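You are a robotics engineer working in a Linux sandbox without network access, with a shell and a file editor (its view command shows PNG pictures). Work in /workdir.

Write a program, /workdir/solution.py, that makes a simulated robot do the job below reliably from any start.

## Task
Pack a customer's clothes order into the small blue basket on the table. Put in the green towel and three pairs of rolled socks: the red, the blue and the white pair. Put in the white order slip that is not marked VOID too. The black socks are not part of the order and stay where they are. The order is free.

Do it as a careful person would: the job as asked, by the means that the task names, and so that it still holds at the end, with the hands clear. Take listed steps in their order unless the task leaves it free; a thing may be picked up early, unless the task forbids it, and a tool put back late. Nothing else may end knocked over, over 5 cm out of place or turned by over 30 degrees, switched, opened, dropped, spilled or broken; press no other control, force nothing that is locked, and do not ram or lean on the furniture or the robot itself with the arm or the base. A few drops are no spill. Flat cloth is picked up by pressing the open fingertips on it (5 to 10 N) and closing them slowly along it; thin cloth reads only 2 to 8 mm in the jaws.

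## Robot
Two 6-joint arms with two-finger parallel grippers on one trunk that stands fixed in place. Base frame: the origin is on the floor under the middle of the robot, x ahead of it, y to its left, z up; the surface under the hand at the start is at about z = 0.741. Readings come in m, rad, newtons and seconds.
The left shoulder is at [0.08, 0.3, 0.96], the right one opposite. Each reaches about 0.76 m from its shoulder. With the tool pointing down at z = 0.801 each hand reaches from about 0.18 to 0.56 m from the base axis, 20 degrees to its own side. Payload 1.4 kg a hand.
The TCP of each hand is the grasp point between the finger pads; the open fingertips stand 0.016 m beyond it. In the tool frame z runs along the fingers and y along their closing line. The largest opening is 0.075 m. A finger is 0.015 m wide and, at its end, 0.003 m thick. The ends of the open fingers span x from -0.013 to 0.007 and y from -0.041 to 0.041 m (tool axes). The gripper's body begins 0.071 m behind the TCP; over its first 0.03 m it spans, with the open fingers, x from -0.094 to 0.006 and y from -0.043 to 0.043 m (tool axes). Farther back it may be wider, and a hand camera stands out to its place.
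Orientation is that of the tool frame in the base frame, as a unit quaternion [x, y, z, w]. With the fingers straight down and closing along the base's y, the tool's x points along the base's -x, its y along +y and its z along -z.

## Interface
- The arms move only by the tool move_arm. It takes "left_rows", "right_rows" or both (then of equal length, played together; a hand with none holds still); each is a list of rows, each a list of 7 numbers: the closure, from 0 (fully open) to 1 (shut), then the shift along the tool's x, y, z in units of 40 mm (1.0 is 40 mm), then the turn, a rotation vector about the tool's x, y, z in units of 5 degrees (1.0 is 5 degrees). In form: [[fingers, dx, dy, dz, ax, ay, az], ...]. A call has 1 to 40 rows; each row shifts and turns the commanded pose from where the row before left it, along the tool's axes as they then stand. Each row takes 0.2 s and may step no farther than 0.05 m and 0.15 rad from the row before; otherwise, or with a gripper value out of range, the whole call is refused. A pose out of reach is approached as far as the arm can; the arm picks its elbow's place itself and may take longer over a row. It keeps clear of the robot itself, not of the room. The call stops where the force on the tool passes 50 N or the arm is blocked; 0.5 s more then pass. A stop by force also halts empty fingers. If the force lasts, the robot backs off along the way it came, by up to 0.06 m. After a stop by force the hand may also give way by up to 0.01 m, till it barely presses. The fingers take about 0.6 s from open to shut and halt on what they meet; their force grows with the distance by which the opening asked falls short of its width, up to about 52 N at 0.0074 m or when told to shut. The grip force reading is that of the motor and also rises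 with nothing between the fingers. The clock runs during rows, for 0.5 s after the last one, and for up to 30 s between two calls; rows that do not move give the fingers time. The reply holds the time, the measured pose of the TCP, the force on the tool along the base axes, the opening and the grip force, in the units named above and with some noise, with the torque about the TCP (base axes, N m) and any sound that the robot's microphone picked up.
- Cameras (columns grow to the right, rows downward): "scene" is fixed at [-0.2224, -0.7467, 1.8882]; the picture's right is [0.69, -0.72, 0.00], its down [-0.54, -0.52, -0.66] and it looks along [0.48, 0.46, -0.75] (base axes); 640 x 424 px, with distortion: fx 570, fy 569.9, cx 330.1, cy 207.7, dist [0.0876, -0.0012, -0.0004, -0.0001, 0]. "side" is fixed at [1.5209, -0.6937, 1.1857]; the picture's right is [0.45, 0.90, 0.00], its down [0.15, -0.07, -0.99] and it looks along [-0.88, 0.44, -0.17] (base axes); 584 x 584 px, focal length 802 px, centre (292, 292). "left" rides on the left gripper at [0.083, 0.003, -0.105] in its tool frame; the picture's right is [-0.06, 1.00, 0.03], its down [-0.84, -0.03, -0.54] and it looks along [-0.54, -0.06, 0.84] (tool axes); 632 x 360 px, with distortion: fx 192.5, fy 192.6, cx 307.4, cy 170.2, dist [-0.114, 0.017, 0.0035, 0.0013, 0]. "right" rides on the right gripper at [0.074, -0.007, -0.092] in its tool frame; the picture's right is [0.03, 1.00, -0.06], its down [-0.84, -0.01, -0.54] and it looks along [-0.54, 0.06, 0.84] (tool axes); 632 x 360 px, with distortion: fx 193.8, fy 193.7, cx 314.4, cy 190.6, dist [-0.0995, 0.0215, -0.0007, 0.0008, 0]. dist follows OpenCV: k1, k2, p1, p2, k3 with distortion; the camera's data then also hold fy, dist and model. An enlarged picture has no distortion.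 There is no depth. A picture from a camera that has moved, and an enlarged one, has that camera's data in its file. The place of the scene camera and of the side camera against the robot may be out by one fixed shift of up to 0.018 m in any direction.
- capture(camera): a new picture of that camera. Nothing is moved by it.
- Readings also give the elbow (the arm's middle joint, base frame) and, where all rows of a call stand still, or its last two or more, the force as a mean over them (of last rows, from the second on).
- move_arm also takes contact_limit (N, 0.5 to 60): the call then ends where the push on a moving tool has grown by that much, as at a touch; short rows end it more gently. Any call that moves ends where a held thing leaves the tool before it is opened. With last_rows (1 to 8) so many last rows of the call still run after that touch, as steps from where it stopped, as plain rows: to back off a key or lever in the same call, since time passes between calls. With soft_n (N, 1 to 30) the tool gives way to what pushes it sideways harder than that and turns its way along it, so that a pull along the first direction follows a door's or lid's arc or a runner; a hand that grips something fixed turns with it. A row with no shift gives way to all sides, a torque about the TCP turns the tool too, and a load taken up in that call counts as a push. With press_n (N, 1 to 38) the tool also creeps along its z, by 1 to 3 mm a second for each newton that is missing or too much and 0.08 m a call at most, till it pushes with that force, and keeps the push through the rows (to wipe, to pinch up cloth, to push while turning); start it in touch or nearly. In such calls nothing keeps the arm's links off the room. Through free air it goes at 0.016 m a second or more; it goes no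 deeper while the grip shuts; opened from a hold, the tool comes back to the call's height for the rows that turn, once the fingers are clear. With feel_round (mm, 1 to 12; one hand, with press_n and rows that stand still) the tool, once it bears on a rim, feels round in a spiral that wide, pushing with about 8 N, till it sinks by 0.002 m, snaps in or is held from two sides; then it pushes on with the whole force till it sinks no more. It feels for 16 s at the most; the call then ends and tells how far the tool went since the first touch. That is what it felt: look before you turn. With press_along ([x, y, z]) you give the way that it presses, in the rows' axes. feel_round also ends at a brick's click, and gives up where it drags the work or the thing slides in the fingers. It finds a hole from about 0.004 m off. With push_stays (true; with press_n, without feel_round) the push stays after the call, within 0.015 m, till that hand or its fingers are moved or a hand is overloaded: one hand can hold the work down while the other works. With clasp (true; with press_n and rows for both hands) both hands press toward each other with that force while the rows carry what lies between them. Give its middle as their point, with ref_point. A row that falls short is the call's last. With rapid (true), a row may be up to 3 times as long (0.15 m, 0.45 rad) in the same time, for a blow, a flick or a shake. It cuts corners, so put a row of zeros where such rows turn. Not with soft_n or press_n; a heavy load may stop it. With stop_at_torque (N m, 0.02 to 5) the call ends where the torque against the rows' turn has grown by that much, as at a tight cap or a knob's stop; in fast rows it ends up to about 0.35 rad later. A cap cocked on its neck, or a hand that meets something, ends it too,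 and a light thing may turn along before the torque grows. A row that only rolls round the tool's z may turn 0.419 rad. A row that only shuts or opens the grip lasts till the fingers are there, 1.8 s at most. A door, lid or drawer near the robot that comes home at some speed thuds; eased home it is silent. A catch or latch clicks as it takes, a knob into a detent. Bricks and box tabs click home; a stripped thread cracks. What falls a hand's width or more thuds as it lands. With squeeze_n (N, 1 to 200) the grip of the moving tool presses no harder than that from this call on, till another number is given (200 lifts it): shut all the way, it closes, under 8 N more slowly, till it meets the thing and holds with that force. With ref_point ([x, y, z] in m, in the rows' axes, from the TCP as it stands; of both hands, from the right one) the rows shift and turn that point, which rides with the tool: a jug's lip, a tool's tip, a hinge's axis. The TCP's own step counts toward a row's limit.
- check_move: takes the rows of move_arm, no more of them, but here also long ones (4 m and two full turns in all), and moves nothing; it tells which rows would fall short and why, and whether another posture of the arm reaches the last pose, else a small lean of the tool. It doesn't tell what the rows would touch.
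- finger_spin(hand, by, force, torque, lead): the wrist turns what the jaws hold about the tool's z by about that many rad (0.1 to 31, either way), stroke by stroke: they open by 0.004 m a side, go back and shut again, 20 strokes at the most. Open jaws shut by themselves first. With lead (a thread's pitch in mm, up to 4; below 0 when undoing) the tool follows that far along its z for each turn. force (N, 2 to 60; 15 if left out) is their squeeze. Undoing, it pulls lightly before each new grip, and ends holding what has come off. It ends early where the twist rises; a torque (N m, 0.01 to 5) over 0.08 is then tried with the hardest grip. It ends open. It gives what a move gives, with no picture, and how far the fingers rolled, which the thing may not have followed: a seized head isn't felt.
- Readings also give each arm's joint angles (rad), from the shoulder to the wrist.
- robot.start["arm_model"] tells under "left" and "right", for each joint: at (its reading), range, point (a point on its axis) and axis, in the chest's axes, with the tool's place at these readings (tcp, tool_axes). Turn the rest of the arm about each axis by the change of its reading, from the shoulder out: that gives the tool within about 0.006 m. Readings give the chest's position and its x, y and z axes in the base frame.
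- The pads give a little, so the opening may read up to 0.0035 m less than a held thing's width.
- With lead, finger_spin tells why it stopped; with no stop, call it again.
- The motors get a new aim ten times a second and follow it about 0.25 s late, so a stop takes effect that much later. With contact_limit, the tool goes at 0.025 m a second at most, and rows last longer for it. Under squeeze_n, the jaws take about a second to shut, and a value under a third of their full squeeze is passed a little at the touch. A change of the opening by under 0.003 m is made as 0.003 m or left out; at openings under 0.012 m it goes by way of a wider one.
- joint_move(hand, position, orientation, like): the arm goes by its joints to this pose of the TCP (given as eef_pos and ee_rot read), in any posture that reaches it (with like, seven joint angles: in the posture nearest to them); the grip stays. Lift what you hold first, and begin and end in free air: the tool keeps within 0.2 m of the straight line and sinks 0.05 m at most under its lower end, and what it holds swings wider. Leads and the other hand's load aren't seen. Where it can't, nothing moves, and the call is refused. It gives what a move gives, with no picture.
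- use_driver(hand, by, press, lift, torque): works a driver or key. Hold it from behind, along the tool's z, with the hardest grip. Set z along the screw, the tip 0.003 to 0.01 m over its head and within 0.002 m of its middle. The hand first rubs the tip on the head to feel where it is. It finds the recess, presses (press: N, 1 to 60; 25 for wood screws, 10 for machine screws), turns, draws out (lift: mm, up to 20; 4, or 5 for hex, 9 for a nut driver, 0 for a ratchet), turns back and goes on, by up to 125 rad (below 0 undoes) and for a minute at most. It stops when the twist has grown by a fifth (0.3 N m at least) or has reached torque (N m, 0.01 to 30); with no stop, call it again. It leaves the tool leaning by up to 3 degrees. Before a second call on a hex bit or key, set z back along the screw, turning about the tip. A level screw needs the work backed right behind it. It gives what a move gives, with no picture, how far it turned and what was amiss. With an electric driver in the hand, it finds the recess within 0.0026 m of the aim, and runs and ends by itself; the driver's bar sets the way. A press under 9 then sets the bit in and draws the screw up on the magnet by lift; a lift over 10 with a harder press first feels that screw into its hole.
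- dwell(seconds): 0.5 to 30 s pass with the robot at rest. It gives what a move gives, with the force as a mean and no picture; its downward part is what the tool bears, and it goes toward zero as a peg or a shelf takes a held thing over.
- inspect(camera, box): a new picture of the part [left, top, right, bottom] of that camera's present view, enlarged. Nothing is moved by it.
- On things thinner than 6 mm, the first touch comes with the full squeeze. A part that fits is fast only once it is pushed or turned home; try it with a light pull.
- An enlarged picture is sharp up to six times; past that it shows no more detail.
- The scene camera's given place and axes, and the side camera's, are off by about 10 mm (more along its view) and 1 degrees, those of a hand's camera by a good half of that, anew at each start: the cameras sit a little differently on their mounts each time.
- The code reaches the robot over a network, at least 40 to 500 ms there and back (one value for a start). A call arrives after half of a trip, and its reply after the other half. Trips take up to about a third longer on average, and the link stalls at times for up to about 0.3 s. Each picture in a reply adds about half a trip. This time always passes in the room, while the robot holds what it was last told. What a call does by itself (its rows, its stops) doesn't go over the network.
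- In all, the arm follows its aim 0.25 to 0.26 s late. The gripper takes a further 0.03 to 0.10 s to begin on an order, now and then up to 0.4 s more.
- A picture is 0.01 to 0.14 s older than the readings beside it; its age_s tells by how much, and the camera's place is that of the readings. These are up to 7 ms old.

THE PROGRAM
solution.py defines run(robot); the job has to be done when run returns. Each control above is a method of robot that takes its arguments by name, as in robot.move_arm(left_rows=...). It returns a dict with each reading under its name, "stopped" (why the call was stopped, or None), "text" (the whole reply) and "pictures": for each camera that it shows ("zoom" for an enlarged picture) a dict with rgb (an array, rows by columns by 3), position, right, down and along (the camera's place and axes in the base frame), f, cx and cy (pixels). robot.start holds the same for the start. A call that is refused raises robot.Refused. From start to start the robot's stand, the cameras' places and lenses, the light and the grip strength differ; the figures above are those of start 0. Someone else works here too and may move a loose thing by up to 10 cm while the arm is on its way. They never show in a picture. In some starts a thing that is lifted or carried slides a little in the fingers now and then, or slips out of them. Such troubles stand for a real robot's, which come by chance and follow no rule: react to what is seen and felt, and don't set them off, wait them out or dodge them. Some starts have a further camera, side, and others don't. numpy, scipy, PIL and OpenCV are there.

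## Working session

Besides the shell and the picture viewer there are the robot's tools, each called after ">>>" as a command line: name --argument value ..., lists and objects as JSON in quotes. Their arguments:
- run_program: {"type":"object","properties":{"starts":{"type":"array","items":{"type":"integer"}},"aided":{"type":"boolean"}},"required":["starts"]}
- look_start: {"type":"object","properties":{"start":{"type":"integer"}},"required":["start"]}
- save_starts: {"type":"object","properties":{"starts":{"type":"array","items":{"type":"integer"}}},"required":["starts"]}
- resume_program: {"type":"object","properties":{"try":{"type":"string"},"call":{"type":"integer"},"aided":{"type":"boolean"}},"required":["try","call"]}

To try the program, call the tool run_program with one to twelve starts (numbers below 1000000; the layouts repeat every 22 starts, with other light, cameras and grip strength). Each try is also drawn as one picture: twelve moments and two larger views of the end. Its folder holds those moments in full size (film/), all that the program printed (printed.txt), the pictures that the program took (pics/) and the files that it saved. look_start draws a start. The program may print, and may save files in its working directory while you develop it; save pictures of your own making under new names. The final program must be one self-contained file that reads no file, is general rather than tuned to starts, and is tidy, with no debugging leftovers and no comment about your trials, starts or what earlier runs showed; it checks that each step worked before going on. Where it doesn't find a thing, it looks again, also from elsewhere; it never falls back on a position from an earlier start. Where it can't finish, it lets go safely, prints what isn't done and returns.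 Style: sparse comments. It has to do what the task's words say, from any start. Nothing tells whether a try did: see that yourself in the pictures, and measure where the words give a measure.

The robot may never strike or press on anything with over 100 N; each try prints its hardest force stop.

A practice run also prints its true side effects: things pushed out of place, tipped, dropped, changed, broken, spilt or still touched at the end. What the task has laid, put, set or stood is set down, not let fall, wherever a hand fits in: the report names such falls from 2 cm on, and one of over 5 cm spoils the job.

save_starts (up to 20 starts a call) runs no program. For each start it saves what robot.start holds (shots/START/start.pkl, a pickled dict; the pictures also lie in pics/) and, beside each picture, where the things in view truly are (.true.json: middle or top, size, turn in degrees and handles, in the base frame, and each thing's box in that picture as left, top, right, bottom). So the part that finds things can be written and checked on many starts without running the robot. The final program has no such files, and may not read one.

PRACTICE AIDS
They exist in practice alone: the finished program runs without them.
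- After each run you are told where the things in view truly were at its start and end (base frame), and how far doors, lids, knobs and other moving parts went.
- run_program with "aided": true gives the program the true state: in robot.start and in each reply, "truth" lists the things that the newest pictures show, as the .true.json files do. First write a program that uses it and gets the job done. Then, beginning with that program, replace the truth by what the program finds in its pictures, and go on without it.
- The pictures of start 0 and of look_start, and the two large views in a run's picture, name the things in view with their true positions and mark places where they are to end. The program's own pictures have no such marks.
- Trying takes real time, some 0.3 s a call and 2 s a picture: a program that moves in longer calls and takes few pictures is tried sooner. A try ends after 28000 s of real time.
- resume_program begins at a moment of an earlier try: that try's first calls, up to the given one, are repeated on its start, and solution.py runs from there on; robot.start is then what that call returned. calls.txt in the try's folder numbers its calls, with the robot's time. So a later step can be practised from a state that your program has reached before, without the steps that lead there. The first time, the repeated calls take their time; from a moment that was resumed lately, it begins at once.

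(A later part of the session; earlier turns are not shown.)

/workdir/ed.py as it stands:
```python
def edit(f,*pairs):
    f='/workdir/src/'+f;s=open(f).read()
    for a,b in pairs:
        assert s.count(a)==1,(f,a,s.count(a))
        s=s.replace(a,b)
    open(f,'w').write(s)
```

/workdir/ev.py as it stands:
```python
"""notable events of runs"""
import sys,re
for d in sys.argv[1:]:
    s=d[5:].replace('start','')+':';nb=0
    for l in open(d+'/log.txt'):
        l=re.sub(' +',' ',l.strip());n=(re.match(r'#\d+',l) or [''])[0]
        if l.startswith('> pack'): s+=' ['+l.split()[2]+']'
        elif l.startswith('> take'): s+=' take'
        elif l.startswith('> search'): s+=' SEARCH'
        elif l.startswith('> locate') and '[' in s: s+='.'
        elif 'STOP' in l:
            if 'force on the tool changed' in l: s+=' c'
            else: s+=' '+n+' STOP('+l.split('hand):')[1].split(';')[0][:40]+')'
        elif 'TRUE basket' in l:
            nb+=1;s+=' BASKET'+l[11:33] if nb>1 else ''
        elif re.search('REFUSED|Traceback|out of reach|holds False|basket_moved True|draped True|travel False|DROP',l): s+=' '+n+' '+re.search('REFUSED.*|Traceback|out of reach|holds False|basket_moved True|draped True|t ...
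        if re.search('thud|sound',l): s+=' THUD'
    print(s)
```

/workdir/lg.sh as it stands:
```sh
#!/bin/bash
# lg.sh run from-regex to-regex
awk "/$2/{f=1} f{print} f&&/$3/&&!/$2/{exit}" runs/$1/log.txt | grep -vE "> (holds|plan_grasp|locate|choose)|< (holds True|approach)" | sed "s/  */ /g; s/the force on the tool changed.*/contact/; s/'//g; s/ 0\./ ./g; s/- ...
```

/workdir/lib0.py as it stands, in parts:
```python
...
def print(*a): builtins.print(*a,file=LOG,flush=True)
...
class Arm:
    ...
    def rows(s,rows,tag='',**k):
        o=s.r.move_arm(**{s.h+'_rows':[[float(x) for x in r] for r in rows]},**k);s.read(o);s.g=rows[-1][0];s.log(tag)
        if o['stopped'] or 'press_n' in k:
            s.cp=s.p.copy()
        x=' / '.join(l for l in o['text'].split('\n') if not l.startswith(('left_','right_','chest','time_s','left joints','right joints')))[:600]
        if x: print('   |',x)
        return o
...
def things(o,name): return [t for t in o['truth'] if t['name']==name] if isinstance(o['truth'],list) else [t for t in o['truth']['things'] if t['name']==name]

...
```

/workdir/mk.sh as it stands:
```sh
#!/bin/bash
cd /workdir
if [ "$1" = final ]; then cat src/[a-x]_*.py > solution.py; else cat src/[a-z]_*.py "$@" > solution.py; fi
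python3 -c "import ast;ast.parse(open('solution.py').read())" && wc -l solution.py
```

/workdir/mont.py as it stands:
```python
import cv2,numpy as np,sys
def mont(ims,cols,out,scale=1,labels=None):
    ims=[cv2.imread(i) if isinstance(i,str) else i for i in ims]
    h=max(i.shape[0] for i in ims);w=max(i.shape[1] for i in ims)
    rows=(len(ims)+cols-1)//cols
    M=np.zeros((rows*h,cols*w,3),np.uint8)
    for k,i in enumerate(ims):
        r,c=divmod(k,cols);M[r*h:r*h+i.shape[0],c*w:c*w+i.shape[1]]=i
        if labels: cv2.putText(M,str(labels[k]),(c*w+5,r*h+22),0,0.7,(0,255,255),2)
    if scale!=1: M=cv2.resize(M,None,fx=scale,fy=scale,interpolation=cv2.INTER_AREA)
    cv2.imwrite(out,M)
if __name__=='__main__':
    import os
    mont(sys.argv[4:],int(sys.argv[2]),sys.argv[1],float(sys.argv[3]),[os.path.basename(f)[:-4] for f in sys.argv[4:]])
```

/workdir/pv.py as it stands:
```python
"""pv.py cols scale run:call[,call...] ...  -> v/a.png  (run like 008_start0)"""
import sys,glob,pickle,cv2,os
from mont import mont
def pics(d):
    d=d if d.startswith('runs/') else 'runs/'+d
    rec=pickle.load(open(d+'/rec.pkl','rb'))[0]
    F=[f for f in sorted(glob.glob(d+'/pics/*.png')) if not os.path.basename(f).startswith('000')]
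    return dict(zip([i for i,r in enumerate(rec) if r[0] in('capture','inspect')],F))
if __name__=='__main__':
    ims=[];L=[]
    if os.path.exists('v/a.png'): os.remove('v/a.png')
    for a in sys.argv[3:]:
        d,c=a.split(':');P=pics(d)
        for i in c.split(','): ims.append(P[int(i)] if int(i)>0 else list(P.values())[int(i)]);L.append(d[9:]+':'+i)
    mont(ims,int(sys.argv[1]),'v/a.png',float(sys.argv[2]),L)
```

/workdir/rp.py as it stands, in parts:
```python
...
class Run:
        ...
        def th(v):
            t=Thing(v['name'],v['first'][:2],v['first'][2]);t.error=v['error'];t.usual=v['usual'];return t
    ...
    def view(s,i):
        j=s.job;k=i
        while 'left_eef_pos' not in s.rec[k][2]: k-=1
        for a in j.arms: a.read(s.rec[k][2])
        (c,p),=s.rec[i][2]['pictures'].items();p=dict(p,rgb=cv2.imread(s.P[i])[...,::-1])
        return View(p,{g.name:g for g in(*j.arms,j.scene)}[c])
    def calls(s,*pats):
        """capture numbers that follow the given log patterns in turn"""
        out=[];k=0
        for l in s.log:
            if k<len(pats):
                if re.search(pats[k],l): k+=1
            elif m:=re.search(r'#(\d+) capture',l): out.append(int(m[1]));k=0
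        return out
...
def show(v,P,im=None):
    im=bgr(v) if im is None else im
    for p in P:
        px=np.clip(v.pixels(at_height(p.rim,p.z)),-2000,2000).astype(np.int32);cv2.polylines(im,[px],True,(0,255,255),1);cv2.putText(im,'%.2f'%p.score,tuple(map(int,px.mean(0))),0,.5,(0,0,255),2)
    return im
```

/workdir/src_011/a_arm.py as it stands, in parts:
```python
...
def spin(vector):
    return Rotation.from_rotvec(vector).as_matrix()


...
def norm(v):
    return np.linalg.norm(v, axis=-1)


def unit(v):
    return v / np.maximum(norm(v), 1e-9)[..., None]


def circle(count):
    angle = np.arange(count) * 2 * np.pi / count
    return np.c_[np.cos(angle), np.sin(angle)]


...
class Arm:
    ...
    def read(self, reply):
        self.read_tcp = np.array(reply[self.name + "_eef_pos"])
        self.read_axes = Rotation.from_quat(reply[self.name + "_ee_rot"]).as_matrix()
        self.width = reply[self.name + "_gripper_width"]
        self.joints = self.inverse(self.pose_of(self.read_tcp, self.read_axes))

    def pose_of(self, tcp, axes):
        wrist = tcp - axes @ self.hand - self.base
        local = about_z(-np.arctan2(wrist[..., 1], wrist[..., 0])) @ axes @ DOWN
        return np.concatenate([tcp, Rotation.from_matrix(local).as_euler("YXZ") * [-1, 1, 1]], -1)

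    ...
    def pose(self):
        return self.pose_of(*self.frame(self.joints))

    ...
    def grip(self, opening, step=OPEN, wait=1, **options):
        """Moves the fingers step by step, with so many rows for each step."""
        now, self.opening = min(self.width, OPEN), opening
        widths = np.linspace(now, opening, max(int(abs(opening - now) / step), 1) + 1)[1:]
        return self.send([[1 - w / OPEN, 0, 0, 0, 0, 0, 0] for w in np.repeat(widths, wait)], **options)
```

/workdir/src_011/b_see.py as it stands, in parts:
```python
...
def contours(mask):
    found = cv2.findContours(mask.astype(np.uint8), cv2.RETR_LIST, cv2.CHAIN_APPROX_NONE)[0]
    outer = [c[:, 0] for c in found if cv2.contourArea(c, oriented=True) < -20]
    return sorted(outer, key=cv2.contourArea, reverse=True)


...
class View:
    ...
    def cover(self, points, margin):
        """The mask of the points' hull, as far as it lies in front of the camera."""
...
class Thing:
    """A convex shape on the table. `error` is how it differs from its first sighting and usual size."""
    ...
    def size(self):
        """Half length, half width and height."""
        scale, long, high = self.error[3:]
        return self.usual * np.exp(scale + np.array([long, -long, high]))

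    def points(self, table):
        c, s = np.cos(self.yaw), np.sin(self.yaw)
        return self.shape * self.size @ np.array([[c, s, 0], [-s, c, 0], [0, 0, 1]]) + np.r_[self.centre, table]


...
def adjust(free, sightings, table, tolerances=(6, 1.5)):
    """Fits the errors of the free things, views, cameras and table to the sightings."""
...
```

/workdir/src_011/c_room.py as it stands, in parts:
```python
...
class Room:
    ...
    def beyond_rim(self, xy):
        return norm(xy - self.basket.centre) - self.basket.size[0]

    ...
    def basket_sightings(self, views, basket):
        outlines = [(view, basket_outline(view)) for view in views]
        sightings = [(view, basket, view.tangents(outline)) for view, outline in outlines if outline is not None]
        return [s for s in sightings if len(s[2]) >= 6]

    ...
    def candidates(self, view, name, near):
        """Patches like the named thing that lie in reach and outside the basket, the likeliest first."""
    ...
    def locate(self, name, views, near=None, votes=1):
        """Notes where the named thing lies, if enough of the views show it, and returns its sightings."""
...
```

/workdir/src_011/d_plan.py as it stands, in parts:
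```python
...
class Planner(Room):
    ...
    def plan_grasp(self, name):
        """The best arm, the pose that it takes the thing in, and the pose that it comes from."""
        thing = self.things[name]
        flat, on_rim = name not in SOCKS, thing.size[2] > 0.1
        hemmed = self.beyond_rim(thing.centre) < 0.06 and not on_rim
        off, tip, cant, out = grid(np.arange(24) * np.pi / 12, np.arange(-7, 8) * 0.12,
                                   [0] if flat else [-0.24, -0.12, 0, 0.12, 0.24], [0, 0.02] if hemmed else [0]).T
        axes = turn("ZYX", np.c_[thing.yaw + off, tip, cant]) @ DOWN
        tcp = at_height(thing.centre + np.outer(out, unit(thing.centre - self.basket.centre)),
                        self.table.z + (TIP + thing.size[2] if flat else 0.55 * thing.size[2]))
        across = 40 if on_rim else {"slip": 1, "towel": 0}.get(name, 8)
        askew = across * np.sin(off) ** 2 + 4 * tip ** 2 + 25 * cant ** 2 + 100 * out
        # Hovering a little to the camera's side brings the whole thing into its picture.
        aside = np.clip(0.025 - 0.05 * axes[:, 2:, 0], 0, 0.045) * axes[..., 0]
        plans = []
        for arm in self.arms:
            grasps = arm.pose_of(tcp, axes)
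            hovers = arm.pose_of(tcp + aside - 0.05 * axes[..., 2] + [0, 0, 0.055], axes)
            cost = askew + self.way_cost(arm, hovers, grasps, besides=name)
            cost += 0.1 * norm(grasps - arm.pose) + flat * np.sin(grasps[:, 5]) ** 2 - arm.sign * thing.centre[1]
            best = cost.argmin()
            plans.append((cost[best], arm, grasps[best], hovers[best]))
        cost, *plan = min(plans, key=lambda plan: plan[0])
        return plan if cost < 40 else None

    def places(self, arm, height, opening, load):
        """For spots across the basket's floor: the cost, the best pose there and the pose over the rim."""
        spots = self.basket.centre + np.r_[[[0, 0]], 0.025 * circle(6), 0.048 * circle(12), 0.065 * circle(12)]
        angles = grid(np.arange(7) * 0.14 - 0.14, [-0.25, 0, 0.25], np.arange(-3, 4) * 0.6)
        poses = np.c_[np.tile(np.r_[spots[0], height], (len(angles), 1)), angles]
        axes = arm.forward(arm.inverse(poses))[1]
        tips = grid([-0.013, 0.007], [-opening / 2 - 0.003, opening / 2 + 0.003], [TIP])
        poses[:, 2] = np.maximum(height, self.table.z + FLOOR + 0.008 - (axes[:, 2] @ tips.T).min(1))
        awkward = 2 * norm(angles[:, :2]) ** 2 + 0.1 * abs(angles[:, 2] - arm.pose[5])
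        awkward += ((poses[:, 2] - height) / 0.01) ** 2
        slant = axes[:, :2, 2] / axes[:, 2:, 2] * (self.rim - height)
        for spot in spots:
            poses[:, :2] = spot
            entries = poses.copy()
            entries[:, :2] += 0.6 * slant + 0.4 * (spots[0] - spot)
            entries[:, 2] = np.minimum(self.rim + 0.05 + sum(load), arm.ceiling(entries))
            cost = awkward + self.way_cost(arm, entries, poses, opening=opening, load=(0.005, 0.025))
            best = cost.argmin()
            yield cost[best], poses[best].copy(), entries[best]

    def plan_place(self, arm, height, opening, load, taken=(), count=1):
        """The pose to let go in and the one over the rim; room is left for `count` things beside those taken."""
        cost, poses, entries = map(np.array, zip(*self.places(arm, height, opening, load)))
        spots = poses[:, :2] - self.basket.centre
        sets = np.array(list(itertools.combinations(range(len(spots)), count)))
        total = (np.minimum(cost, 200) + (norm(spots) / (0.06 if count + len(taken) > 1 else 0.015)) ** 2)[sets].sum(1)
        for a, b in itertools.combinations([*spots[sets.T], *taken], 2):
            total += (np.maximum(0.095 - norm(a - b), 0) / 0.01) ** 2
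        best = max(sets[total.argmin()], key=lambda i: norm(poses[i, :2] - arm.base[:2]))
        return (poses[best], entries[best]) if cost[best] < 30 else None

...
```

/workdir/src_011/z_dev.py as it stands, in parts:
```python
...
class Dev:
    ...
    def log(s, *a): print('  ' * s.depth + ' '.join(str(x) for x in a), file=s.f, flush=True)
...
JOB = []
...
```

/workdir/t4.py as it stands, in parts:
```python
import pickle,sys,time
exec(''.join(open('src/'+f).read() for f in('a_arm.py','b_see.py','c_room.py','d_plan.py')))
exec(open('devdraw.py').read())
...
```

View /workdir/runs/011_start203/film.png

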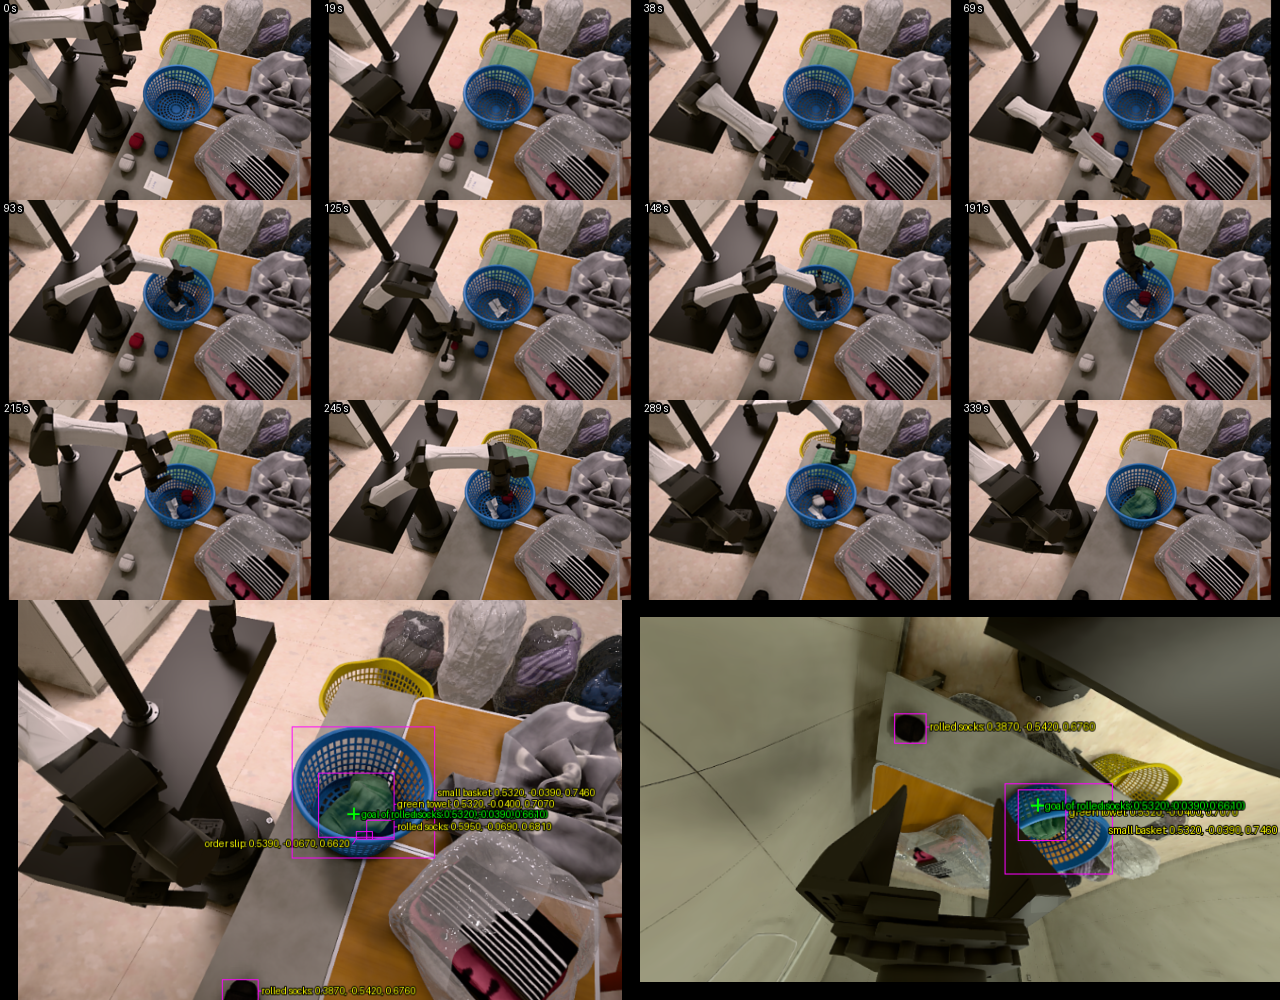

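```bash
cd /workdir && cat > t10.py <<'E'
from rp import *
for d in sys.argv[1:]:
    R=Run(d);j=R.job;print(d,j.basket.centre,j.basket.size,j.table.z)
    for c in R.P:
        if 'scene' not in R.rec[c][2]['pictures']: continue
        v=R.view(c);b=Thing('basket',j.basket.centre,size=j.basket.size);s=j.basket_sightings([v],b);adjust([b],s,j.table,(3,))
        print(c,((b.centre-j.basket.centre)*1000).round(),end='; ')
    print()
E
python3 t10.py 011_start203 011_start204; ./lg.sh 011_start203 "deliver red" "pack white" 170 | grep -vE "travel|plan_grasp|capture"; grep -h "press_n': 7} " runs/011_*/log.txt | grep -v squeeze | sed 's/.* r n/n/; s/{.*\] w/ w/' | cut -c1-50
```

```text
011_start203 [ 0.522 -0.052] [0.168 0.169 0.189] 0.648935436410784
5 [ 0. -0.]; 29 [ 1. -1.]; 45 [ 0. -2.]; 62 [ 1. -1.]; 78 [6. 8.]; 81 [6. 8.]; 102 [11. 10.]; 
011_start204 [ 0.451 -0.007] [0.18  0.179 0.202] 0.737964868258206
5 [4. 3.]; 29 [ 5. -2.]; 45 [ 4. -2.]; 62 [1. 2.]; 80 [ 9. -2.]; 101 [9. 0.]; 
 > deliver red right [ .369 -.283 .676 .042 .236 1.393]
 > load red
 < load [.005 .04] .0s
 > plan_place right .6805 .075 [.005 .04] [] 3
 < plan_place [[ .554 .005 .689 .28 .25 -1.8 ] [ .524 -.051 .933 .28 .25 -1.8 ]] .7s
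 #44 t137 r n40 [ .523 -.055 .291 .291 .241 -1.794] w .0177 g 15.9 F [-9.5, -3.3, -3.2] 
 > basket_moved [Vs Vl]
 < basket_moved False .0s
 #47 t148 r n24 {contact_limit: 14} [ .553 . .079 .272 .241 -1.816] w .0177 g 16.1 F [5.1, 1.8, -2.3] STOP stopped in row 24 (right hand): contact
 #48 t149 r n1 {contact_limit: 18} [ .557 .003 .08 .29 .241 -1.815] w .0177 g 16.6 F [.7, .0, -.8] 
 #49 t151 r n4 {contact_limit: 14} [ .555 .006 .042 .29 .241 -1.806] w .0177 g 15.6 F [-7.0, -2.4, 3.1] 
 > let_go right .075 [ .524 -.051 .933 .28 .25 -1.8 ]
 #50 t153 r n4 [ .555 .006 .041 .287 .242 -1.805] w .0749 g .0 F [-5.9, -3.1, 1.9] 
 #51 t154 r n4 [ .554 .005 .058 .279 .24 -1.81 ] w .0749 g .1 F [3.9, .2, -1.8] 
 #52 t156 r n8 [ .522 -.05 .283 .274 .257 -1.803] w .0749 g .1 F [2.7, .5, -1.2] 
 > put_back
 > check_basket red right
 #53 t161 r n19 [ .409 -.115 .293 .305 .013 -.011] w .0749 g .0 F [7.0, 3.2, 1.7] 
 > basket_moved [Vr]
 < basket_moved False .0s
 < check_basket None {slip: ([ .016, -.014]), red: ([.036, .072])} .0056 .3s
 < try_packing True 2.2s
 > put_back
> pack blue
 > put_back
 > try_packing blue
 > approach blue
 #55 t168 r n29 [ .506 -.314 .136 -.137 .442 -1.198] w .0749 g .0 F [-1.4, 1.7, 2.1] 
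 < locate (array([ .499, -.295]), 1.59, e0.3, 1) .1s
 > take blue right [ .499 -.295 .676 -.133 .462 -1.279] [ .5 -.316 .776 -.155 .456 -1.229]
 #57 t171 r n5 [ .499 -.308 .078 -.14 .463 -1.268] w .0749 g .0 F [-3.7, .3, 3.3] 
 #58 t173 r n6 {contact_limit: 14} [ .496 -.296 .025 -.141 .461 -1.287] w .0749 g .1 F [-5.0, .8, 2.6] 
 #59 t180 r n3 {squeeze_n: 20} [ .499 -.295 .025 -.135 .465 -1.29 ] w .0174 g 14.5 F [-4.3, .3, 2.1] 
 #60 t182 r n7 [ .496 -.311 .116 -.175 .462 -1.247] w .0164 g 16.4 F [1.4, .2, -2.8] 
 > deliver blue right [ .499 -.295 .676 -.133 .462 -1.279]
 > load blue
 < load [.005 .04] .0s
 > plan_place right .6807 .075 [.005 .04] [[.036 .072]] 2
 < plan_place [[ .563 -.076 .684 .14 -.25 1.8 ] [ .522 -.055 .933 .14 -.25 1.8 ]] .6s
 #61 t191 r n38 [ .52 -.059 .281 .128 -.253 1.791] w .0164 g 16.2 F [7.9, 4.9, .5] 
 > basket_moved [Vs Vl]
 < basket_moved False .0s
 #64 t202 r n23 {contact_limit: 14} [ .567 -.07 .08 .158 -.256 1.801] w .0164 g 16.2 F [-3.6, -3.1, 2.8] 
 #65 t204 r n5 {contact_limit: 14} [ .566 -.076 .037 .147 -.256 1.795] w .0164 g 15.8 F [-5.2, -2.4, 1.7] 
 > let_go right .075 [ .522 -.055 .933 .14 -.25 1.8 ]
 #66 t206 r n4 [ .567 -.078 .037 .143 -.256 1.796] w .0749 g .0 F [-.9, -.4, 1.2] 
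 #67 t208 r n4 [ .565 -.079 .054 .131 -.257 1.791] w .0749 g .0 F [1.1, 1.5, -1.9] 
 #68 t210 r n8 [ .52 -.059 .283 .128 -.251 1.787] w .0749 g .0 F [-.8, -2.0, -3.9] 
 > put_back
 > check_basket blue right
 #69 t215 r n19 [ .409 -.111 .292 .308 -.002 -.002] w .0749 g .0 F [2.4, 1.4, .2] 
 > basket_moved [Vr]
 < basket_moved False .0s
 < check_basket None {slip: ([-.01 , -.044]), red: ([.046, .08 ]), blue: ([ .06 , -.028])} .0020 .3s
 < try_packing True 2.0s
 > put_back
> pack white
n7  w 0.0015 g 24.0 F [-4.4, -1.0, 12.7]  
n7  w 0.0015 g 59.7 F [-5.4, 1.5, 11.8]  
n7  w 0.0016 g 21.6 F [4.2, -0.9, 10.7]  
n7  w 0.0016 g 21.5 F [4.3, -0.8, 12.0]  
n7  w 0.0015 g 53.8 F [4.1, -0.5, 9.4]  
n7  w 0.0017 g 21.4 F [1.8, -1.1, 10.8]  
n7  w 0.0014 g 50.3 F [-0.3, -0.3, 11.1]  
n7  w 0.0067 g 0.3 F [1.6, -1.4, 0.5] STOP stopped
n1  w 0.0014 g 41.1 F [1.3, -0.8, 9.8]  
n7  w 0.0018 g 19.7 F [1.6, -0.2, 12.8]  
n6  w 0.0015 g 24.6 F [1.9, -2.2, 11.0]  
```

```bash
cd /workdir && for d in runs/011_*; do echo -n "${d:14} "; grep "> take" $d/log.txt | sed 's/  */ /g; s/\[ /[/' | awk '{printf "%s %s %s] ", $3,$5,$6}'; echo; done; ls runs/011_start200; cat runs/011_start200/printed.txt; for d in runs/011_*; do echo -n "${d:14} "; awk '/> take/{printf " | %s", $3} /> deliver/{f=1} /> let_go/{f=0} f&&/ w /{for(i=1;i<=NF;i++) if($i=="w") printf " %.1f",1000*$(i+1)}' $d/log.txt; echo; done
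```

```text
200 slip [0.504 -0.318] red [0.33 -0.168] blue [0.467 -0.168] white [0.331 -0.279] towel [0.466 0.431] 
201 slip [0.51 -0.446] red [0.33 -0.306] blue [0.462 -0.297] white [0.338 -0.419] towel [0.415 0.306] 
202 slip [0.468 -0.46] red [0.301 -0.291] blue [0.438 -0.301] white [0.295 -0.409] towel [0.475 0.298] 
203 slip [0.525 -0.446] red [0.369 -0.283] blue [0.499 -0.295] white [0.358 -0.393] towel [0.549 0.274] 
204 slip [0.523 -0.443] red [0.321 -0.292] blue [0.469 -0.28] white [0.331 -0.416] towel [0.45 0.375] 
205 slip [0.547 -0.51] red [0.358 -0.345] blue [0.503 -0.345] white [0.358 -0.47] towel [0.503 0.298] 
206 slip [0.427 -0.367] red [0.242 -0.189] blue [0.394 -0.198] white [0.233 -0.312] towel [0.432 0.468] 
207 slip [0.487 -0.433] red [0.317 -0.248] blue [0.464 -0.261] white [0.305 -0.372] towel [0.568 0.392] 
208 slip [0.517 -0.518] red [0.365 -0.358] blue [0.487 -0.369] white [0.353 -0.466] towel [0.548 0.202] 
209 slip [0.524 -0.523] red [0.364 -0.36] blue [0.499 -0.37] white [0.357 -0.471] towel [0.546 0.223] 
calls.txt
film
film.png
log.txt
pics
printed.txt
rec.pkl
solution.py
The order is packed.
200  | slip 1.5 1.5 1.5 1.5 1.5 | red 18.8 18.8 18.8 18.8 | blue 18.9 18.9 18.9 18.9 | white 18.2 18.2 18.2 18.2 18.2 | towel 8.4 8.4 8.4 8.4
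201  | slip 1.5 1.5 1.5 | red 18.1 18.1 18.1 | blue 18.1 18.1 18.1 18.1 | white 18.1 18.1 18.1 18.1 | towel 8.5 8.5 8.5 8.5
202  | slip 1.5 1.5 1.5 | red 18.8 18.8 18.8 | blue 17.5 17.5 17.5 | white 18.8 18.8 18.8 18.8 | towel 9.1 9.1 8.9 8.9
203  | slip 1.8 1.8 1.8 | red 17.7 17.7 17.7 17.7 | blue 16.4 16.4 16.4 | white 17.4 17.4 17.4 17.4 17.2 | towel 6.5 6.5 6.5 6.5
204  | slip 1.5 1.5 1.5 | red 22.2 22.2 22.2 | blue 22.0 22.0 22.0 22.0 22.0 | white 21.8 21.8 21.8 21.8 | towel 8.4 8.4 8.4 8.4
205  | slip 1.5 1.5 1.5 1.5 | red 22.0 22.0 22.0 | blue 21.9 22.0 22.0 22.0 22.0 | white 21.7 21.7 21.7 21.7 21.7 | towel 8.0 8.0 7.8 7.8 7.6
206  | slip 1.4 1.4 1.4 1.4 | red 22.6 22.6 22.6 22.6 | blue 21.5 21.5 21.5 21.5 | white 22.1 22.1 22.1 22.1 | towel 8.4 8.3 8.3
207  | slip 1.4 1.4 1.4 1.4 | red 21.5 21.5 21.5 21.5 21.5 | blue 21.5 21.5 21.5 21.5 | white 22.0 22.0 22.0 | towel 8.7 8.4 8.4 8.4
208  | slip 1.6 1.6 1.6 | red 14.8 14.8 14.8 | blue 17.7 17.7 17.7 17.7 | white 15.1 15.1 15.1 | towel 8.3 8.3 8.1 8.1
209  | slip 1.5 1.5 1.5 1.5 | red 18.7 18.7 18.7 | blue 18.5 18.5 18.5 18.5 | white 18.7 18.7 18.7 18.7 | towel 8.6 8.6 8.4 8.4 8.4
```

```bash
cd /workdir && cat > t11.py <<'E'
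from rp import *
ims=[]
for d in sys.argv[2:]:
    R=Run(d);j=R.job;n=sys.argv[1];j.sizes={k:t.size for k,t in j.things.items()}
    old=j.things[n];c=R.calls('pack '+n)[0];v=R.view(c)
    P=j.candidates(v,n,old.centre);im=show(v,P[:1]);im[v.hidden>0]//=2
    s=j.locate(n,[v],old.centre);t=j.things[n];print(d,old.centre,old.size,t.centre,len(s[0][2]) if s else None)
    for th,col in((old,(255,0,0)),(t,(0,0,255))):
        cv2.drawContours(im,[c[:,None] for c in contours(v.cover(th.points(j.table.z),0))],-1,col,1)
    ims.append(im)
cv2.imwrite('v/a.png',np.vstack([np.hstack(ims[i:i+2]) for i in range(0,len(ims),2)]))
E
python3 t11.py towel 011_start204 011_start207 011_start201 011_start200
```

```text
011_start204 [0.425 0.371] [0.156 0.155 0.01 ] [0.45  0.375] 8
011_start207 [0.533 0.39 ] [0.158 0.158 0.01 ] [0.568 0.392] 9
011_start201 [0.429 0.289] [0.14  0.139 0.009] [0.415 0.306] 4
011_start200 [0.465 0.429] [0.141 0.142 0.009] [0.466 0.431] 16
```

View /workdir/v/a.png

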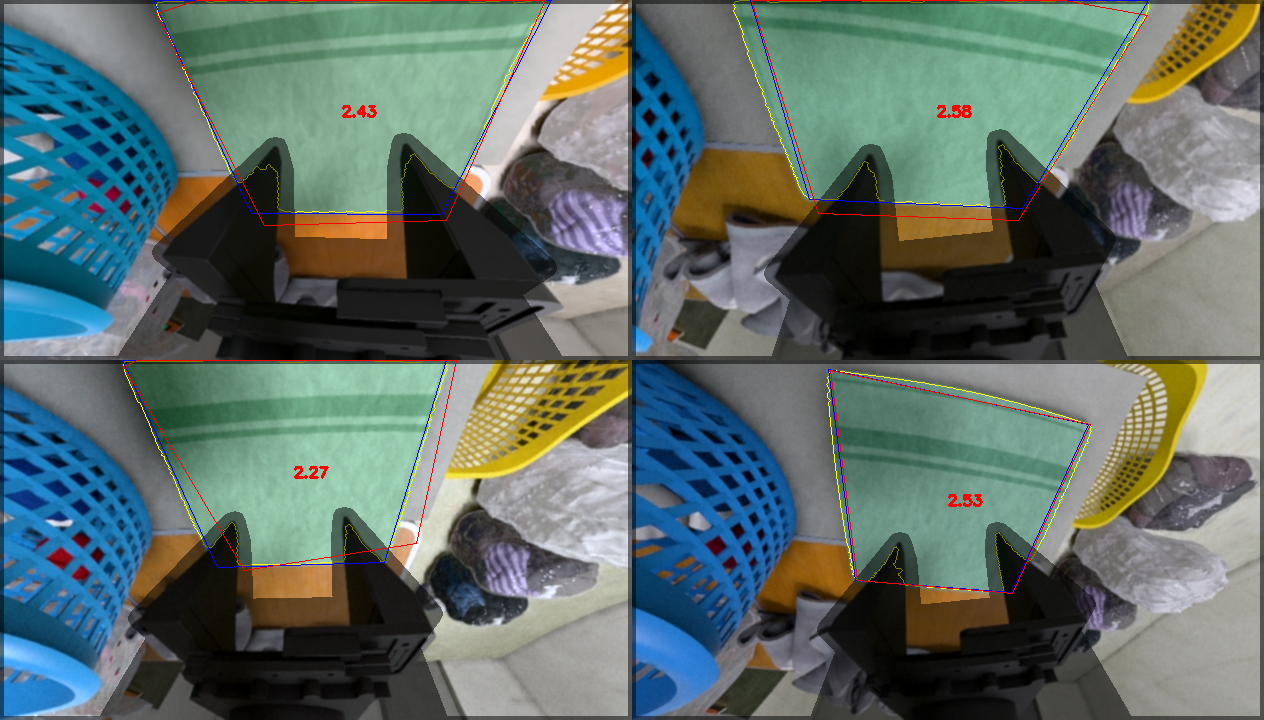

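```bash
cd /workdir && python3 - <<'E'
from ed import edit
edit('d_plan.py',
('''        aside = np.clip(0.025 - 0.05 * axes[:, 2:, 0], 0, 0.045) * axes[..., 0]
''','''        aside = np.clip(0.025 - 0.05 * axes[:, 2:, 0], 0, 0.045) * axes[..., 0]
        over = tcp - 0.05 * axes[..., 2] + (aside + [0, 0, 0.055]) * (2.2 if name == "towel" else 1)
'''),
('''            grasps = arm.pose_of(tcp, axes)
            hovers = arm.pose_of(tcp + aside - 0.05 * axes[..., 2] + [0, 0, 0.055], axes)
''','''            grasps, hovers = arm.pose_of(tcp, axes), arm.pose_of(over, axes)
'''),
('''        spots = self.basket.centre + np.r_[[[0, 0]], 0.025 * circle(6), 0.048 * circle(12), 0.065 * circle(12)]
''','''        rings = np.r_[[[0, 0]], 0.14 * circle(6), 0.26 * circle(12), 0.33 * circle(12)]
        spots = self.basket.centre + self.basket.size[0] * rings
'''),
('''(np.maximum(0.095 - norm(a - b), 0) / 0.01)''','''(np.maximum(0.52 * self.basket.size[0] - norm(a - b), 0) / 0.01)'''))
edit('a_arm.py',
('''        widths = np.linspace(now, opening, max(int(abs(opening - now) / step), 1) + 1)[1:]
''','''        between = np.linspace(now, opening, int(abs(opening - now) / step) + 1)[1:-1]
        widths = [*between[between > 0.006], opening]
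'''))
E
cat > drop.py <<'E'


# ---- practice only: lets go of the load in mid-carry, and falsifies remembered places
CHANCE = dict(slip=0.6, red=0.5, blue=0.5, white=0.5, towel=0.7)
_getattr = Dev.__getattr__
def _faulty(s, name):
    call = _getattr(s, name)
    if name != 'move_arm': return call
    def move(**k):
        job = JOB[0]
        if 'rng' not in vars(s): s.rng = np.random.default_rng(int(abs(s.start['pictures']['scene']['position'][0]) * 1e6)); s.done = set(); s.shifted = False
        if not s.shifted and len(job.sizes) and any(f.name == 'park' or f.name == 'approach' for f in traceback.extract_stack() if f.name == 'approach'):
            s.shifted = True
            for n in ('red', 'blue', 'white', 'towel'):
                if n in job.things and s.rng.random() < 0.4:
                    d = unit(s.rng.normal(size=2)) * s.rng.uniform(0.05, 0.1); job.things[n].first[:2] += d; s.log('DROPshift', n, d)
        key = [q for q in k if 'rows' in q][0]; rows = k[key]
        stack = [f.name for f in traceback.extract_stack()]
        if job.in_hand and 'deliver' in stack and 'travel' in stack and job.in_hand[0] not in s.done:
            n = job.in_hand[0]; s.done.add(n)
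            if s.rng.random() < CHANCE[n]:
                cut = max(1, int(len(rows) * s.rng.uniform(0, 0.95)))
                call(**{key: rows[:cut]})
                s.log('DROP', n, '%d/%d' % (cut, len(rows)), 'rim%+.2f' % job.beyond_rim(job.in_hand[1].pose[:2]), 'z%.2f' % (job.in_hand[1].pose[2] - job.table.z))
                o = dict(call(**{key: [[0] * 7] * 5 + [[1] + [0] * 6] * 2}))
                o['stopped'] = 'the held thing left the tool'
                return o
        return call(**k)
    return move
Dev.__getattr__ = _faulty
E
./mk.sh drop.py
```

```text
1205 solution.py
```

>>> run_program --starts '[300,301,302,303,304,305]' --aided true

```text
start 300: the program ran to its end; ended at 411 s after 152 calls; force stops 0; side effects: none; picture: runs/012_start300/film.png
truly, at the start (base frame, m): order slip middle [0.475, -0.416, 0.688], its own corners [[0.527, -0.465, 0.688], [0.538, -0.383, 0.688], [0.423, -0.367, 0.688], [0.411, -0.449, 0.688]], 100% lying open; small basket middle [0.464, -0.006, 0.786], turned 86.0 degrees; green towel middle [0.483, 0.343, 0.693], its own corners [[0.332, 0.207, 0.691], [0.352, 0.498, 0.691], [0.352, 0.498, 0.696], [0.332, 0.207, 0.696]], 53% lying open; rolled socks middle [0.311, -0.25, 0.712]; rolled socks middle [0.447, -0.259, 0.712]; rolled socks middle [0.303, -0.367, 0.712]; rolled socks middle [0.331, -0.524, 0.712]; folded pyjama trousers middle [0.808, -0.255, 0.789]; clear plastic bag middle [0.832, -0.262, 0.776]; striped scarf middle [0.825, -0.238, 0.828], its own corners [[0.669, -0.231, 0.803], [0.757, -0.098, 0.793], [0.756, -0.097, 0.809], [0.665, -0.23, 0.824]], 26% lying open; folded joggers middle [0.816, -0.253, 0.76]; folded jumper middle [0.812, -0.265, 0.733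]; folded vest middle [0.835, -0.256, 0.814]
truly, at the end (base frame, m): order slip middle [0.416, -0.064, 0.701], its own corners [[0.384, -0.004, 0.705], [0.352, -0.066, 0.714], [0.442, -0.126, 0.699], [0.483, -0.063, 0.693]], 84% lying open; small basket middle [0.464, -0.006, 0.786], turned 86.0 degrees; green towel middle [0.442, 0.01, 0.752], its own corners [[0.413, 0.002, 0.7], [0.424, 0.007, 0.713], [0.446, 0.034, 0.74], [0.41, 0.022, 0.707]], 16% lying open; rolled socks middle [0.545, 0.003, 0.717]; rolled socks middle [0.436, 0.047, 0.716]; rolled socks middle [0.47, -0.057, 0.717]; rolled socks middle [0.331, -0.524, 0.712]
The order is packed.

start 301: the program ran to its end; ended at 417 s after 163 calls; force stops 0; side effects: none; picture: runs/012_start301/film.png
truly, at the start (base frame, m): order slip middle [0.487, -0.431, 0.761], its own corners [[0.545, -0.485, 0.761], [0.557, -0.394, 0.761], [0.429, -0.376, 0.761], [0.417, -0.467, 0.761]], 100% lying open; small basket middle [0.474, 0.024, 0.868], turned 86.0 degrees; green towel middle [0.496, 0.411, 0.767], its own corners [[0.328, 0.26, 0.764], [0.35, 0.583, 0.764], [0.35, 0.583, 0.77], [0.329, 0.26, 0.77]], 53% lying open; rolled socks middle [0.305, -0.247, 0.788]; rolled socks middle [0.456, -0.257, 0.788]; rolled socks middle [0.296, -0.376, 0.788]; rolled socks middle [0.328, -0.551, 0.788]
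truly, at the end (base frame, m): order slip middle [0.561, 0.017, 0.777], its own corners [[0.602, 0.071, 0.786], [0.531, 0.069, 0.766], [0.505, -0.012, 0.766], [0.551, -0.002, 0.813]], 55% lying open; small basket middle [0.474, 0.024, 0.868], turned 86.0 degrees; green towel middle [0.483, -0.005, 0.83], its own corners [[0.474, 0.103, 0.815], [0.482, 0.066, 0.769], [0.483, 0.087, 0.777], [0.455, 0.087, 0.81]], 18% lying open; rolled socks middle [0.545, 0.063, 0.793]; rolled socks middle [0.413, 0.06, 0.793]; rolled socks middle [0.492, -0.004, 0.793]; rolled socks middle [0.328, -0.551, 0.788]
The order is packed.

start 302: the program ran to its end; ended at 496 s after 192 calls; force stops 0; side effects: none; picture: runs/012_start302/film.png
truly, at the start (base frame, m): order slip middle [0.546, -0.347, 0.67], its own corners [[0.605, -0.386, 0.67], [0.603, -0.305, 0.67], [0.488, -0.307, 0.67], [0.489, -0.389, 0.67]], 100% lying open; small basket middle [0.472, 0.053, 0.77], turned 95.0 degrees; green towel middle [0.437, 0.397, 0.675], its own corners [[0.311, 0.241, 0.673], [0.285, 0.529, 0.673], [0.285, 0.529, 0.678], [0.311, 0.241, 0.678]], 53% lying open; rolled socks middle [0.36, -0.21, 0.694]; rolled socks middle [0.495, -0.198, 0.694]; rolled socks middle [0.371, -0.325, 0.694]; rolled socks middle [0.423, -0.475, 0.694]
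truly, at the end (base frame, m): order slip middle [0.537, 0.054, 0.689], its own corners [[0.506, 0.107, 0.675], [0.498, 0.059, 0.699], [0.563, 0.033, 0.706], [0.597, 0.047, 0.696]], 52% lying open; small basket middle [0.472, 0.053, 0.77], turned 95.0 degrees; green towel middle [0.515, 0.028, 0.734], its own corners [[0.457, 0.067, 0.703], [0.467, 0.039, 0.733], [0.457, 0.048, 0.696], [0.444, 0.054, 0.704]], 13% lying open; rolled socks middle [0.503, 0.105, 0.699]; rolled socks middle [0.511, -0.004, 0.698]; rolled socks middle [0.416, 0.084, 0.698]; rolled socks middle [0.423, -0.475, 0.694]
The order is packed.

start 303: the program ran to its end; ended at 394 s after 124 calls; force stops 0; side effects: none; picture: runs/012_start303/film.png
truly, at the start (base frame, m): order slip middle [0.485, -0.455, 0.665], its own corners [[0.538, -0.499, 0.664], [0.544, -0.419, 0.664], [0.431, -0.412, 0.664], [0.425, -0.492, 0.664]], 100% lying open; small basket middle [0.445, -0.059, 0.764], turned 90.0 degrees; green towel middle [0.44, 0.282, 0.669], its own corners [[0.303, 0.139, 0.667], [0.302, 0.423, 0.667], [0.302, 0.423, 0.673], [0.303, 0.139, 0.673]], 53% lying open; rolled socks middle [0.314, -0.306, 0.688]; rolled socks middle [0.446, -0.305, 0.688]; rolled socks middle [0.314, -0.419, 0.688]; rolled socks middle [0.353, -0.57, 0.688]; folded pyjama trousers middle [0.796, -0.276, 0.762]; striped scarf middle [0.812, -0.258, 0.8], its own corners [[0.66, -0.262, 0.776], [0.736, -0.128, 0.766], [0.735, -0.126, 0.781], [0.656, -0.262, 0.796]], 26% lying open; clear plastic bag middle [0.821, -0.28, 0.749]; folded joggers middle [0.804, -0.273, 0.734]; folded jumper middle [0.801, -0.285, 0.708]
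truly, at the end (base frame, m): order slip middle [0.408, -0.028, 0.681], its own corners [[0.432, 0.031, 0.698], [0.358, 0.007, 0.696], [0.39, -0.088, 0.669], [0.451, -0.072, 0.675]], 77% lying open; small basket middle [0.445, -0.059, 0.764], turned 90.0 degrees; green towel middle [0.432, -0.07, 0.726], its own corners [[0.439, -0.086, 0.688], [0.445, -0.042, 0.719], [0.426, -0.011, 0.716], [0.398, -0.137, 0.673]], 18% lying open; rolled socks middle [0.378, -0.095, 0.692]; rolled socks middle [0.441, -0.146, 0.692]; rolled socks middle [0.456, -0.034, 0.692]; rolled socks middle [0.353, -0.57, 0.688]
The order is packed.

start 304: the program ran to its end; ended at 378 s after 138 calls; force stops 0; side effects: none; picture: runs/012_start304/film.png
truly, at the start (base frame, m): order slip middle [0.489, -0.431, 0.66], its own corners [[0.545, -0.474, 0.66], [0.548, -0.393, 0.66], [0.434, -0.388, 0.66], [0.43, -0.469, 0.66]], 100% lying open; small basket middle [0.441, -0.032, 0.759], turned 91.0 degrees; green towel middle [0.428, 0.311, 0.665], its own corners [[0.293, 0.164, 0.663], [0.286, 0.45, 0.663], [0.286, 0.45, 0.668], [0.294, 0.164, 0.668]], 53% lying open; rolled socks middle [0.314, -0.284, 0.683]; rolled socks middle [0.448, -0.281, 0.683]; rolled socks middle [0.317, -0.399, 0.683]; rolled socks middle [0.359, -0.55, 0.683]; folded pyjama trousers middle [0.799, -0.244, 0.759]; striped scarf middle [0.815, -0.225, 0.797], its own corners [[0.662, -0.233, 0.772], [0.735, -0.095, 0.763], [0.735, -0.094, 0.778], [0.658, -0.232, 0.793]], 26% lying open; clear plastic bag middle [0.825, -0.249, 0.749]; folded joggers middle [0.808, -0.241, 0.731]; folded jumper middle [0.805, -0.253, 0.704]
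truly, at the end (base frame, m): order slip middle [0.393, -0.084, 0.679], its own corners [[0.392, -0.021, 0.665], [0.332, -0.068, 0.665], [0.4, -0.139, 0.712], [0.446, -0.116, 0.679]], 73% lying open; small basket middle [0.441, -0.032, 0.759], turned 91.0 degrees; green towel middle [0.443, 0.015, 0.718], its own corners [[0.349, 0.058, 0.71], [0.391, 0.083, 0.706], [0.385, 0.066, 0.733], [0.34, 0.015, 0.69]], 14% lying open; rolled socks middle [0.464, 0.046, 0.696]; rolled socks middle [0.492, -0.057, 0.688]; rolled socks middle [0.397, -0.012, 0.688]; rolled socks middle [0.359, -0.55, 0.683]
The order is packed.

start 305: the program ran to its end; ended at 393 s after 155 calls; force stops 0; side effects: none; picture: runs/012_start305/film.png
truly, at the start (base frame, m): order slip middle [0.555, -0.449, 0.652], its own corners [[0.611, -0.489, 0.651], [0.611, -0.41, 0.651], [0.499, -0.409, 0.651], [0.498, -0.489, 0.651]], 100% lying open; small basket middle [0.492, -0.059, 0.748], turned 94.0 degrees; green towel middle [0.466, 0.276, 0.656], its own corners [[0.34, 0.128, 0.654], [0.321, 0.408, 0.654], [0.322, 0.408, 0.659], [0.34, 0.128, 0.659]], 53% lying open; rolled socks middle [0.377, -0.312, 0.674]; rolled socks middle [0.508, -0.303, 0.674]; rolled socks middle [0.384, -0.424, 0.674]
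truly, at the end (base frame, m): order slip middle [0.481, -0.053, 0.662], its own corners [[0.481, -0.116, 0.658], [0.526, -0.057, 0.656], [0.476, -0.005, 0.685], [0.435, -0.024, 0.656]], 59% lying open; small basket middle [0.492, -0.059, 0.748], turned 94.0 degrees; green towel middle [0.465, -0.066, 0.707], its own corners [[0.541, -0.041, 0.678], [0.548, -0.049, 0.697], [0.568, -0.055, 0.701], [0.508, -0.008, 0.704]], 16% lying open; rolled socks middle [0.522, 0.005, 0.679]; rolled socks middle [0.541, -0.086, 0.679]; rolled socks middle [0.442, -0.033, 0.679]; rolled socks middle [0.431, -0.571, 0.674]
truly, parts that move: tape holder's roller turns from -3600 (shut) to 3600 (open) degrees: -3600 at the start, -3600 to -3600 on the way, -3600 at the end
The order is packed.
```

```bash
cd /workdir && ./mk.sh final; python3 ev.py runs/012_*
```

```text
1105 solution.py
012_300: [slip]  DROPSHIFT BLUE [0.034 0.037]  DROPSHIFT WHITE [-0.02 -0.069]. take #25 STOP( the held thing left the tool)  DROP SLIP 30/36 RIM-0.05 Z0.31  TRAVEL FALSE  HOLDS FALSE [red]. take  DROP RED 1/40 RIM+0.11 Z0.16  TRAVEL FALSE  HOLDS FALSE SEARCH.. take [blue]. SEARCH.. take [white].. take [towel]. take  DROP TOWEL 7/23 RIM+0.16 Z0.38  TRAVEL FALSE  HOLDS FALSE SEARCH.. take c c
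012_301: [slip]  DROPSHIFT RED [ 0.026 -0.065]  DROPSHIFT BLUE [ 0.007 -0.05 ]. take  DROP SLIP 11/27 RIM+0.19 Z0.32  TRAVEL FALSE  HOLDS FALSE SEARCH.... take c [red].. take c c [blue].. take c [white]. take c [towel]. take #127 STOP( the held thing left the tool)  DROP TOWEL 16/25 RIM+0.08 Z0.51  TRAVEL FALSE  HOLDS FALSE SEARCH.. take c
012_302: [slip]. take  DROP SLIP 17/35 RIM+0.10 Z0.30  TRAVEL FALSE  HOLDS FALSE SEARCH.... take #48 STOP( the held thing left the tool) c [red]. take  DROP RED 1/40 RIM+0.16 Z0.14  TRAVEL FALSE  HOLDS FALSE SEARCH.. take c c [blue].. take  DROP BLUE 14/31 RIM+0.00 Z0.30  TRAVEL FALSE  HOLDS FALSE SEARCH.. take [white]. take c c [towel]. take  DROP TOWEL 5/23 RIM+0.16 Z0.33  TRAVEL FALSE  HOLDS FALSE SEARCH.. take c
012_303: [slip]  DROPSHIFT TOWEL [-0.092 0.027]. take #25 STOP( the held thing left the tool) [red]. take  DROP RED 35/40 RIM-0.12 Z0.30  TRAVEL FALSE  HOLDS FALSE [blue].. take  DROP BLUE 11/15 RIM-0.06 Z0.30  TRAVEL FALSE  HOLDS FALSE [white]. take [towel].. take  DROP TOWEL 9/24 RIM+0.17 Z0.44  TRAVEL FALSE  HOLDS FALSE SEARCH.. take c
012_304: [slip]  DROPSHIFT WHITE [0.054 0.079]. take [red]. take  DROP RED 9/40 RIM+0.10 Z0.30  TRAVEL FALSE  HOLDS FALSE SEARCH.. take [blue]. take [white].. take  DROP WHITE 1/37 RIM+0.23 Z0.16  TRAVEL FALSE  HOLDS FALSE SEARCH.. take [towel]. take  DROP TOWEL 19/23 RIM-0.05 Z0.51  TRAVEL FALSE  HOLDS FALSE
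012_305: [slip]  DROPSHIFT BLUE [-0.053 -0.082]. take  DROP SLIP 1/35 RIM+0.21 Z0.13  TRAVEL FALSE  HOLDS FALSE SEARCH.. take [red]. take [blue].. take [white]. take c [towel]. take  DROP TOWEL 11/32 RIM+0.17 Z0.49  TRAVEL FALSE  HOLDS FALSE SEARCH... take #138 STOP( the held thing left the tool) c
```

```bash
cd /workdir && python3 - <<'E'
s=open('drop.py').read()
s=s.replace('''                cut = max(1, int(len(rows) * s.rng.uniform(0, 0.95)))
''','''                a = job.in_hand[1]; p, A = a.read_tcp.copy(), a.read_axes.copy(); want = s.rng.uniform(-0.03, 0.05)
                for cut, r in enumerate(rows, 1):
                    p += A @ r[1:4] * 0.04; A = A @ spin(np.radians(r[4:]) * 5)
                    if job.beyond_rim(p[:2]) < want + 0.01: break
''').replace('slip=0.6, red=0.5, blue=0.5, white=0.5, towel=0.7','slip=0.7, red=0.5, blue=0.5, white=0.7, towel=1').replace('s.rng.random() < 0.4','s.rng.random() < 0')
open('drop2.py','w').write(s)
E
./mk.sh drop2.py
```

```text
1208 solution.py
```

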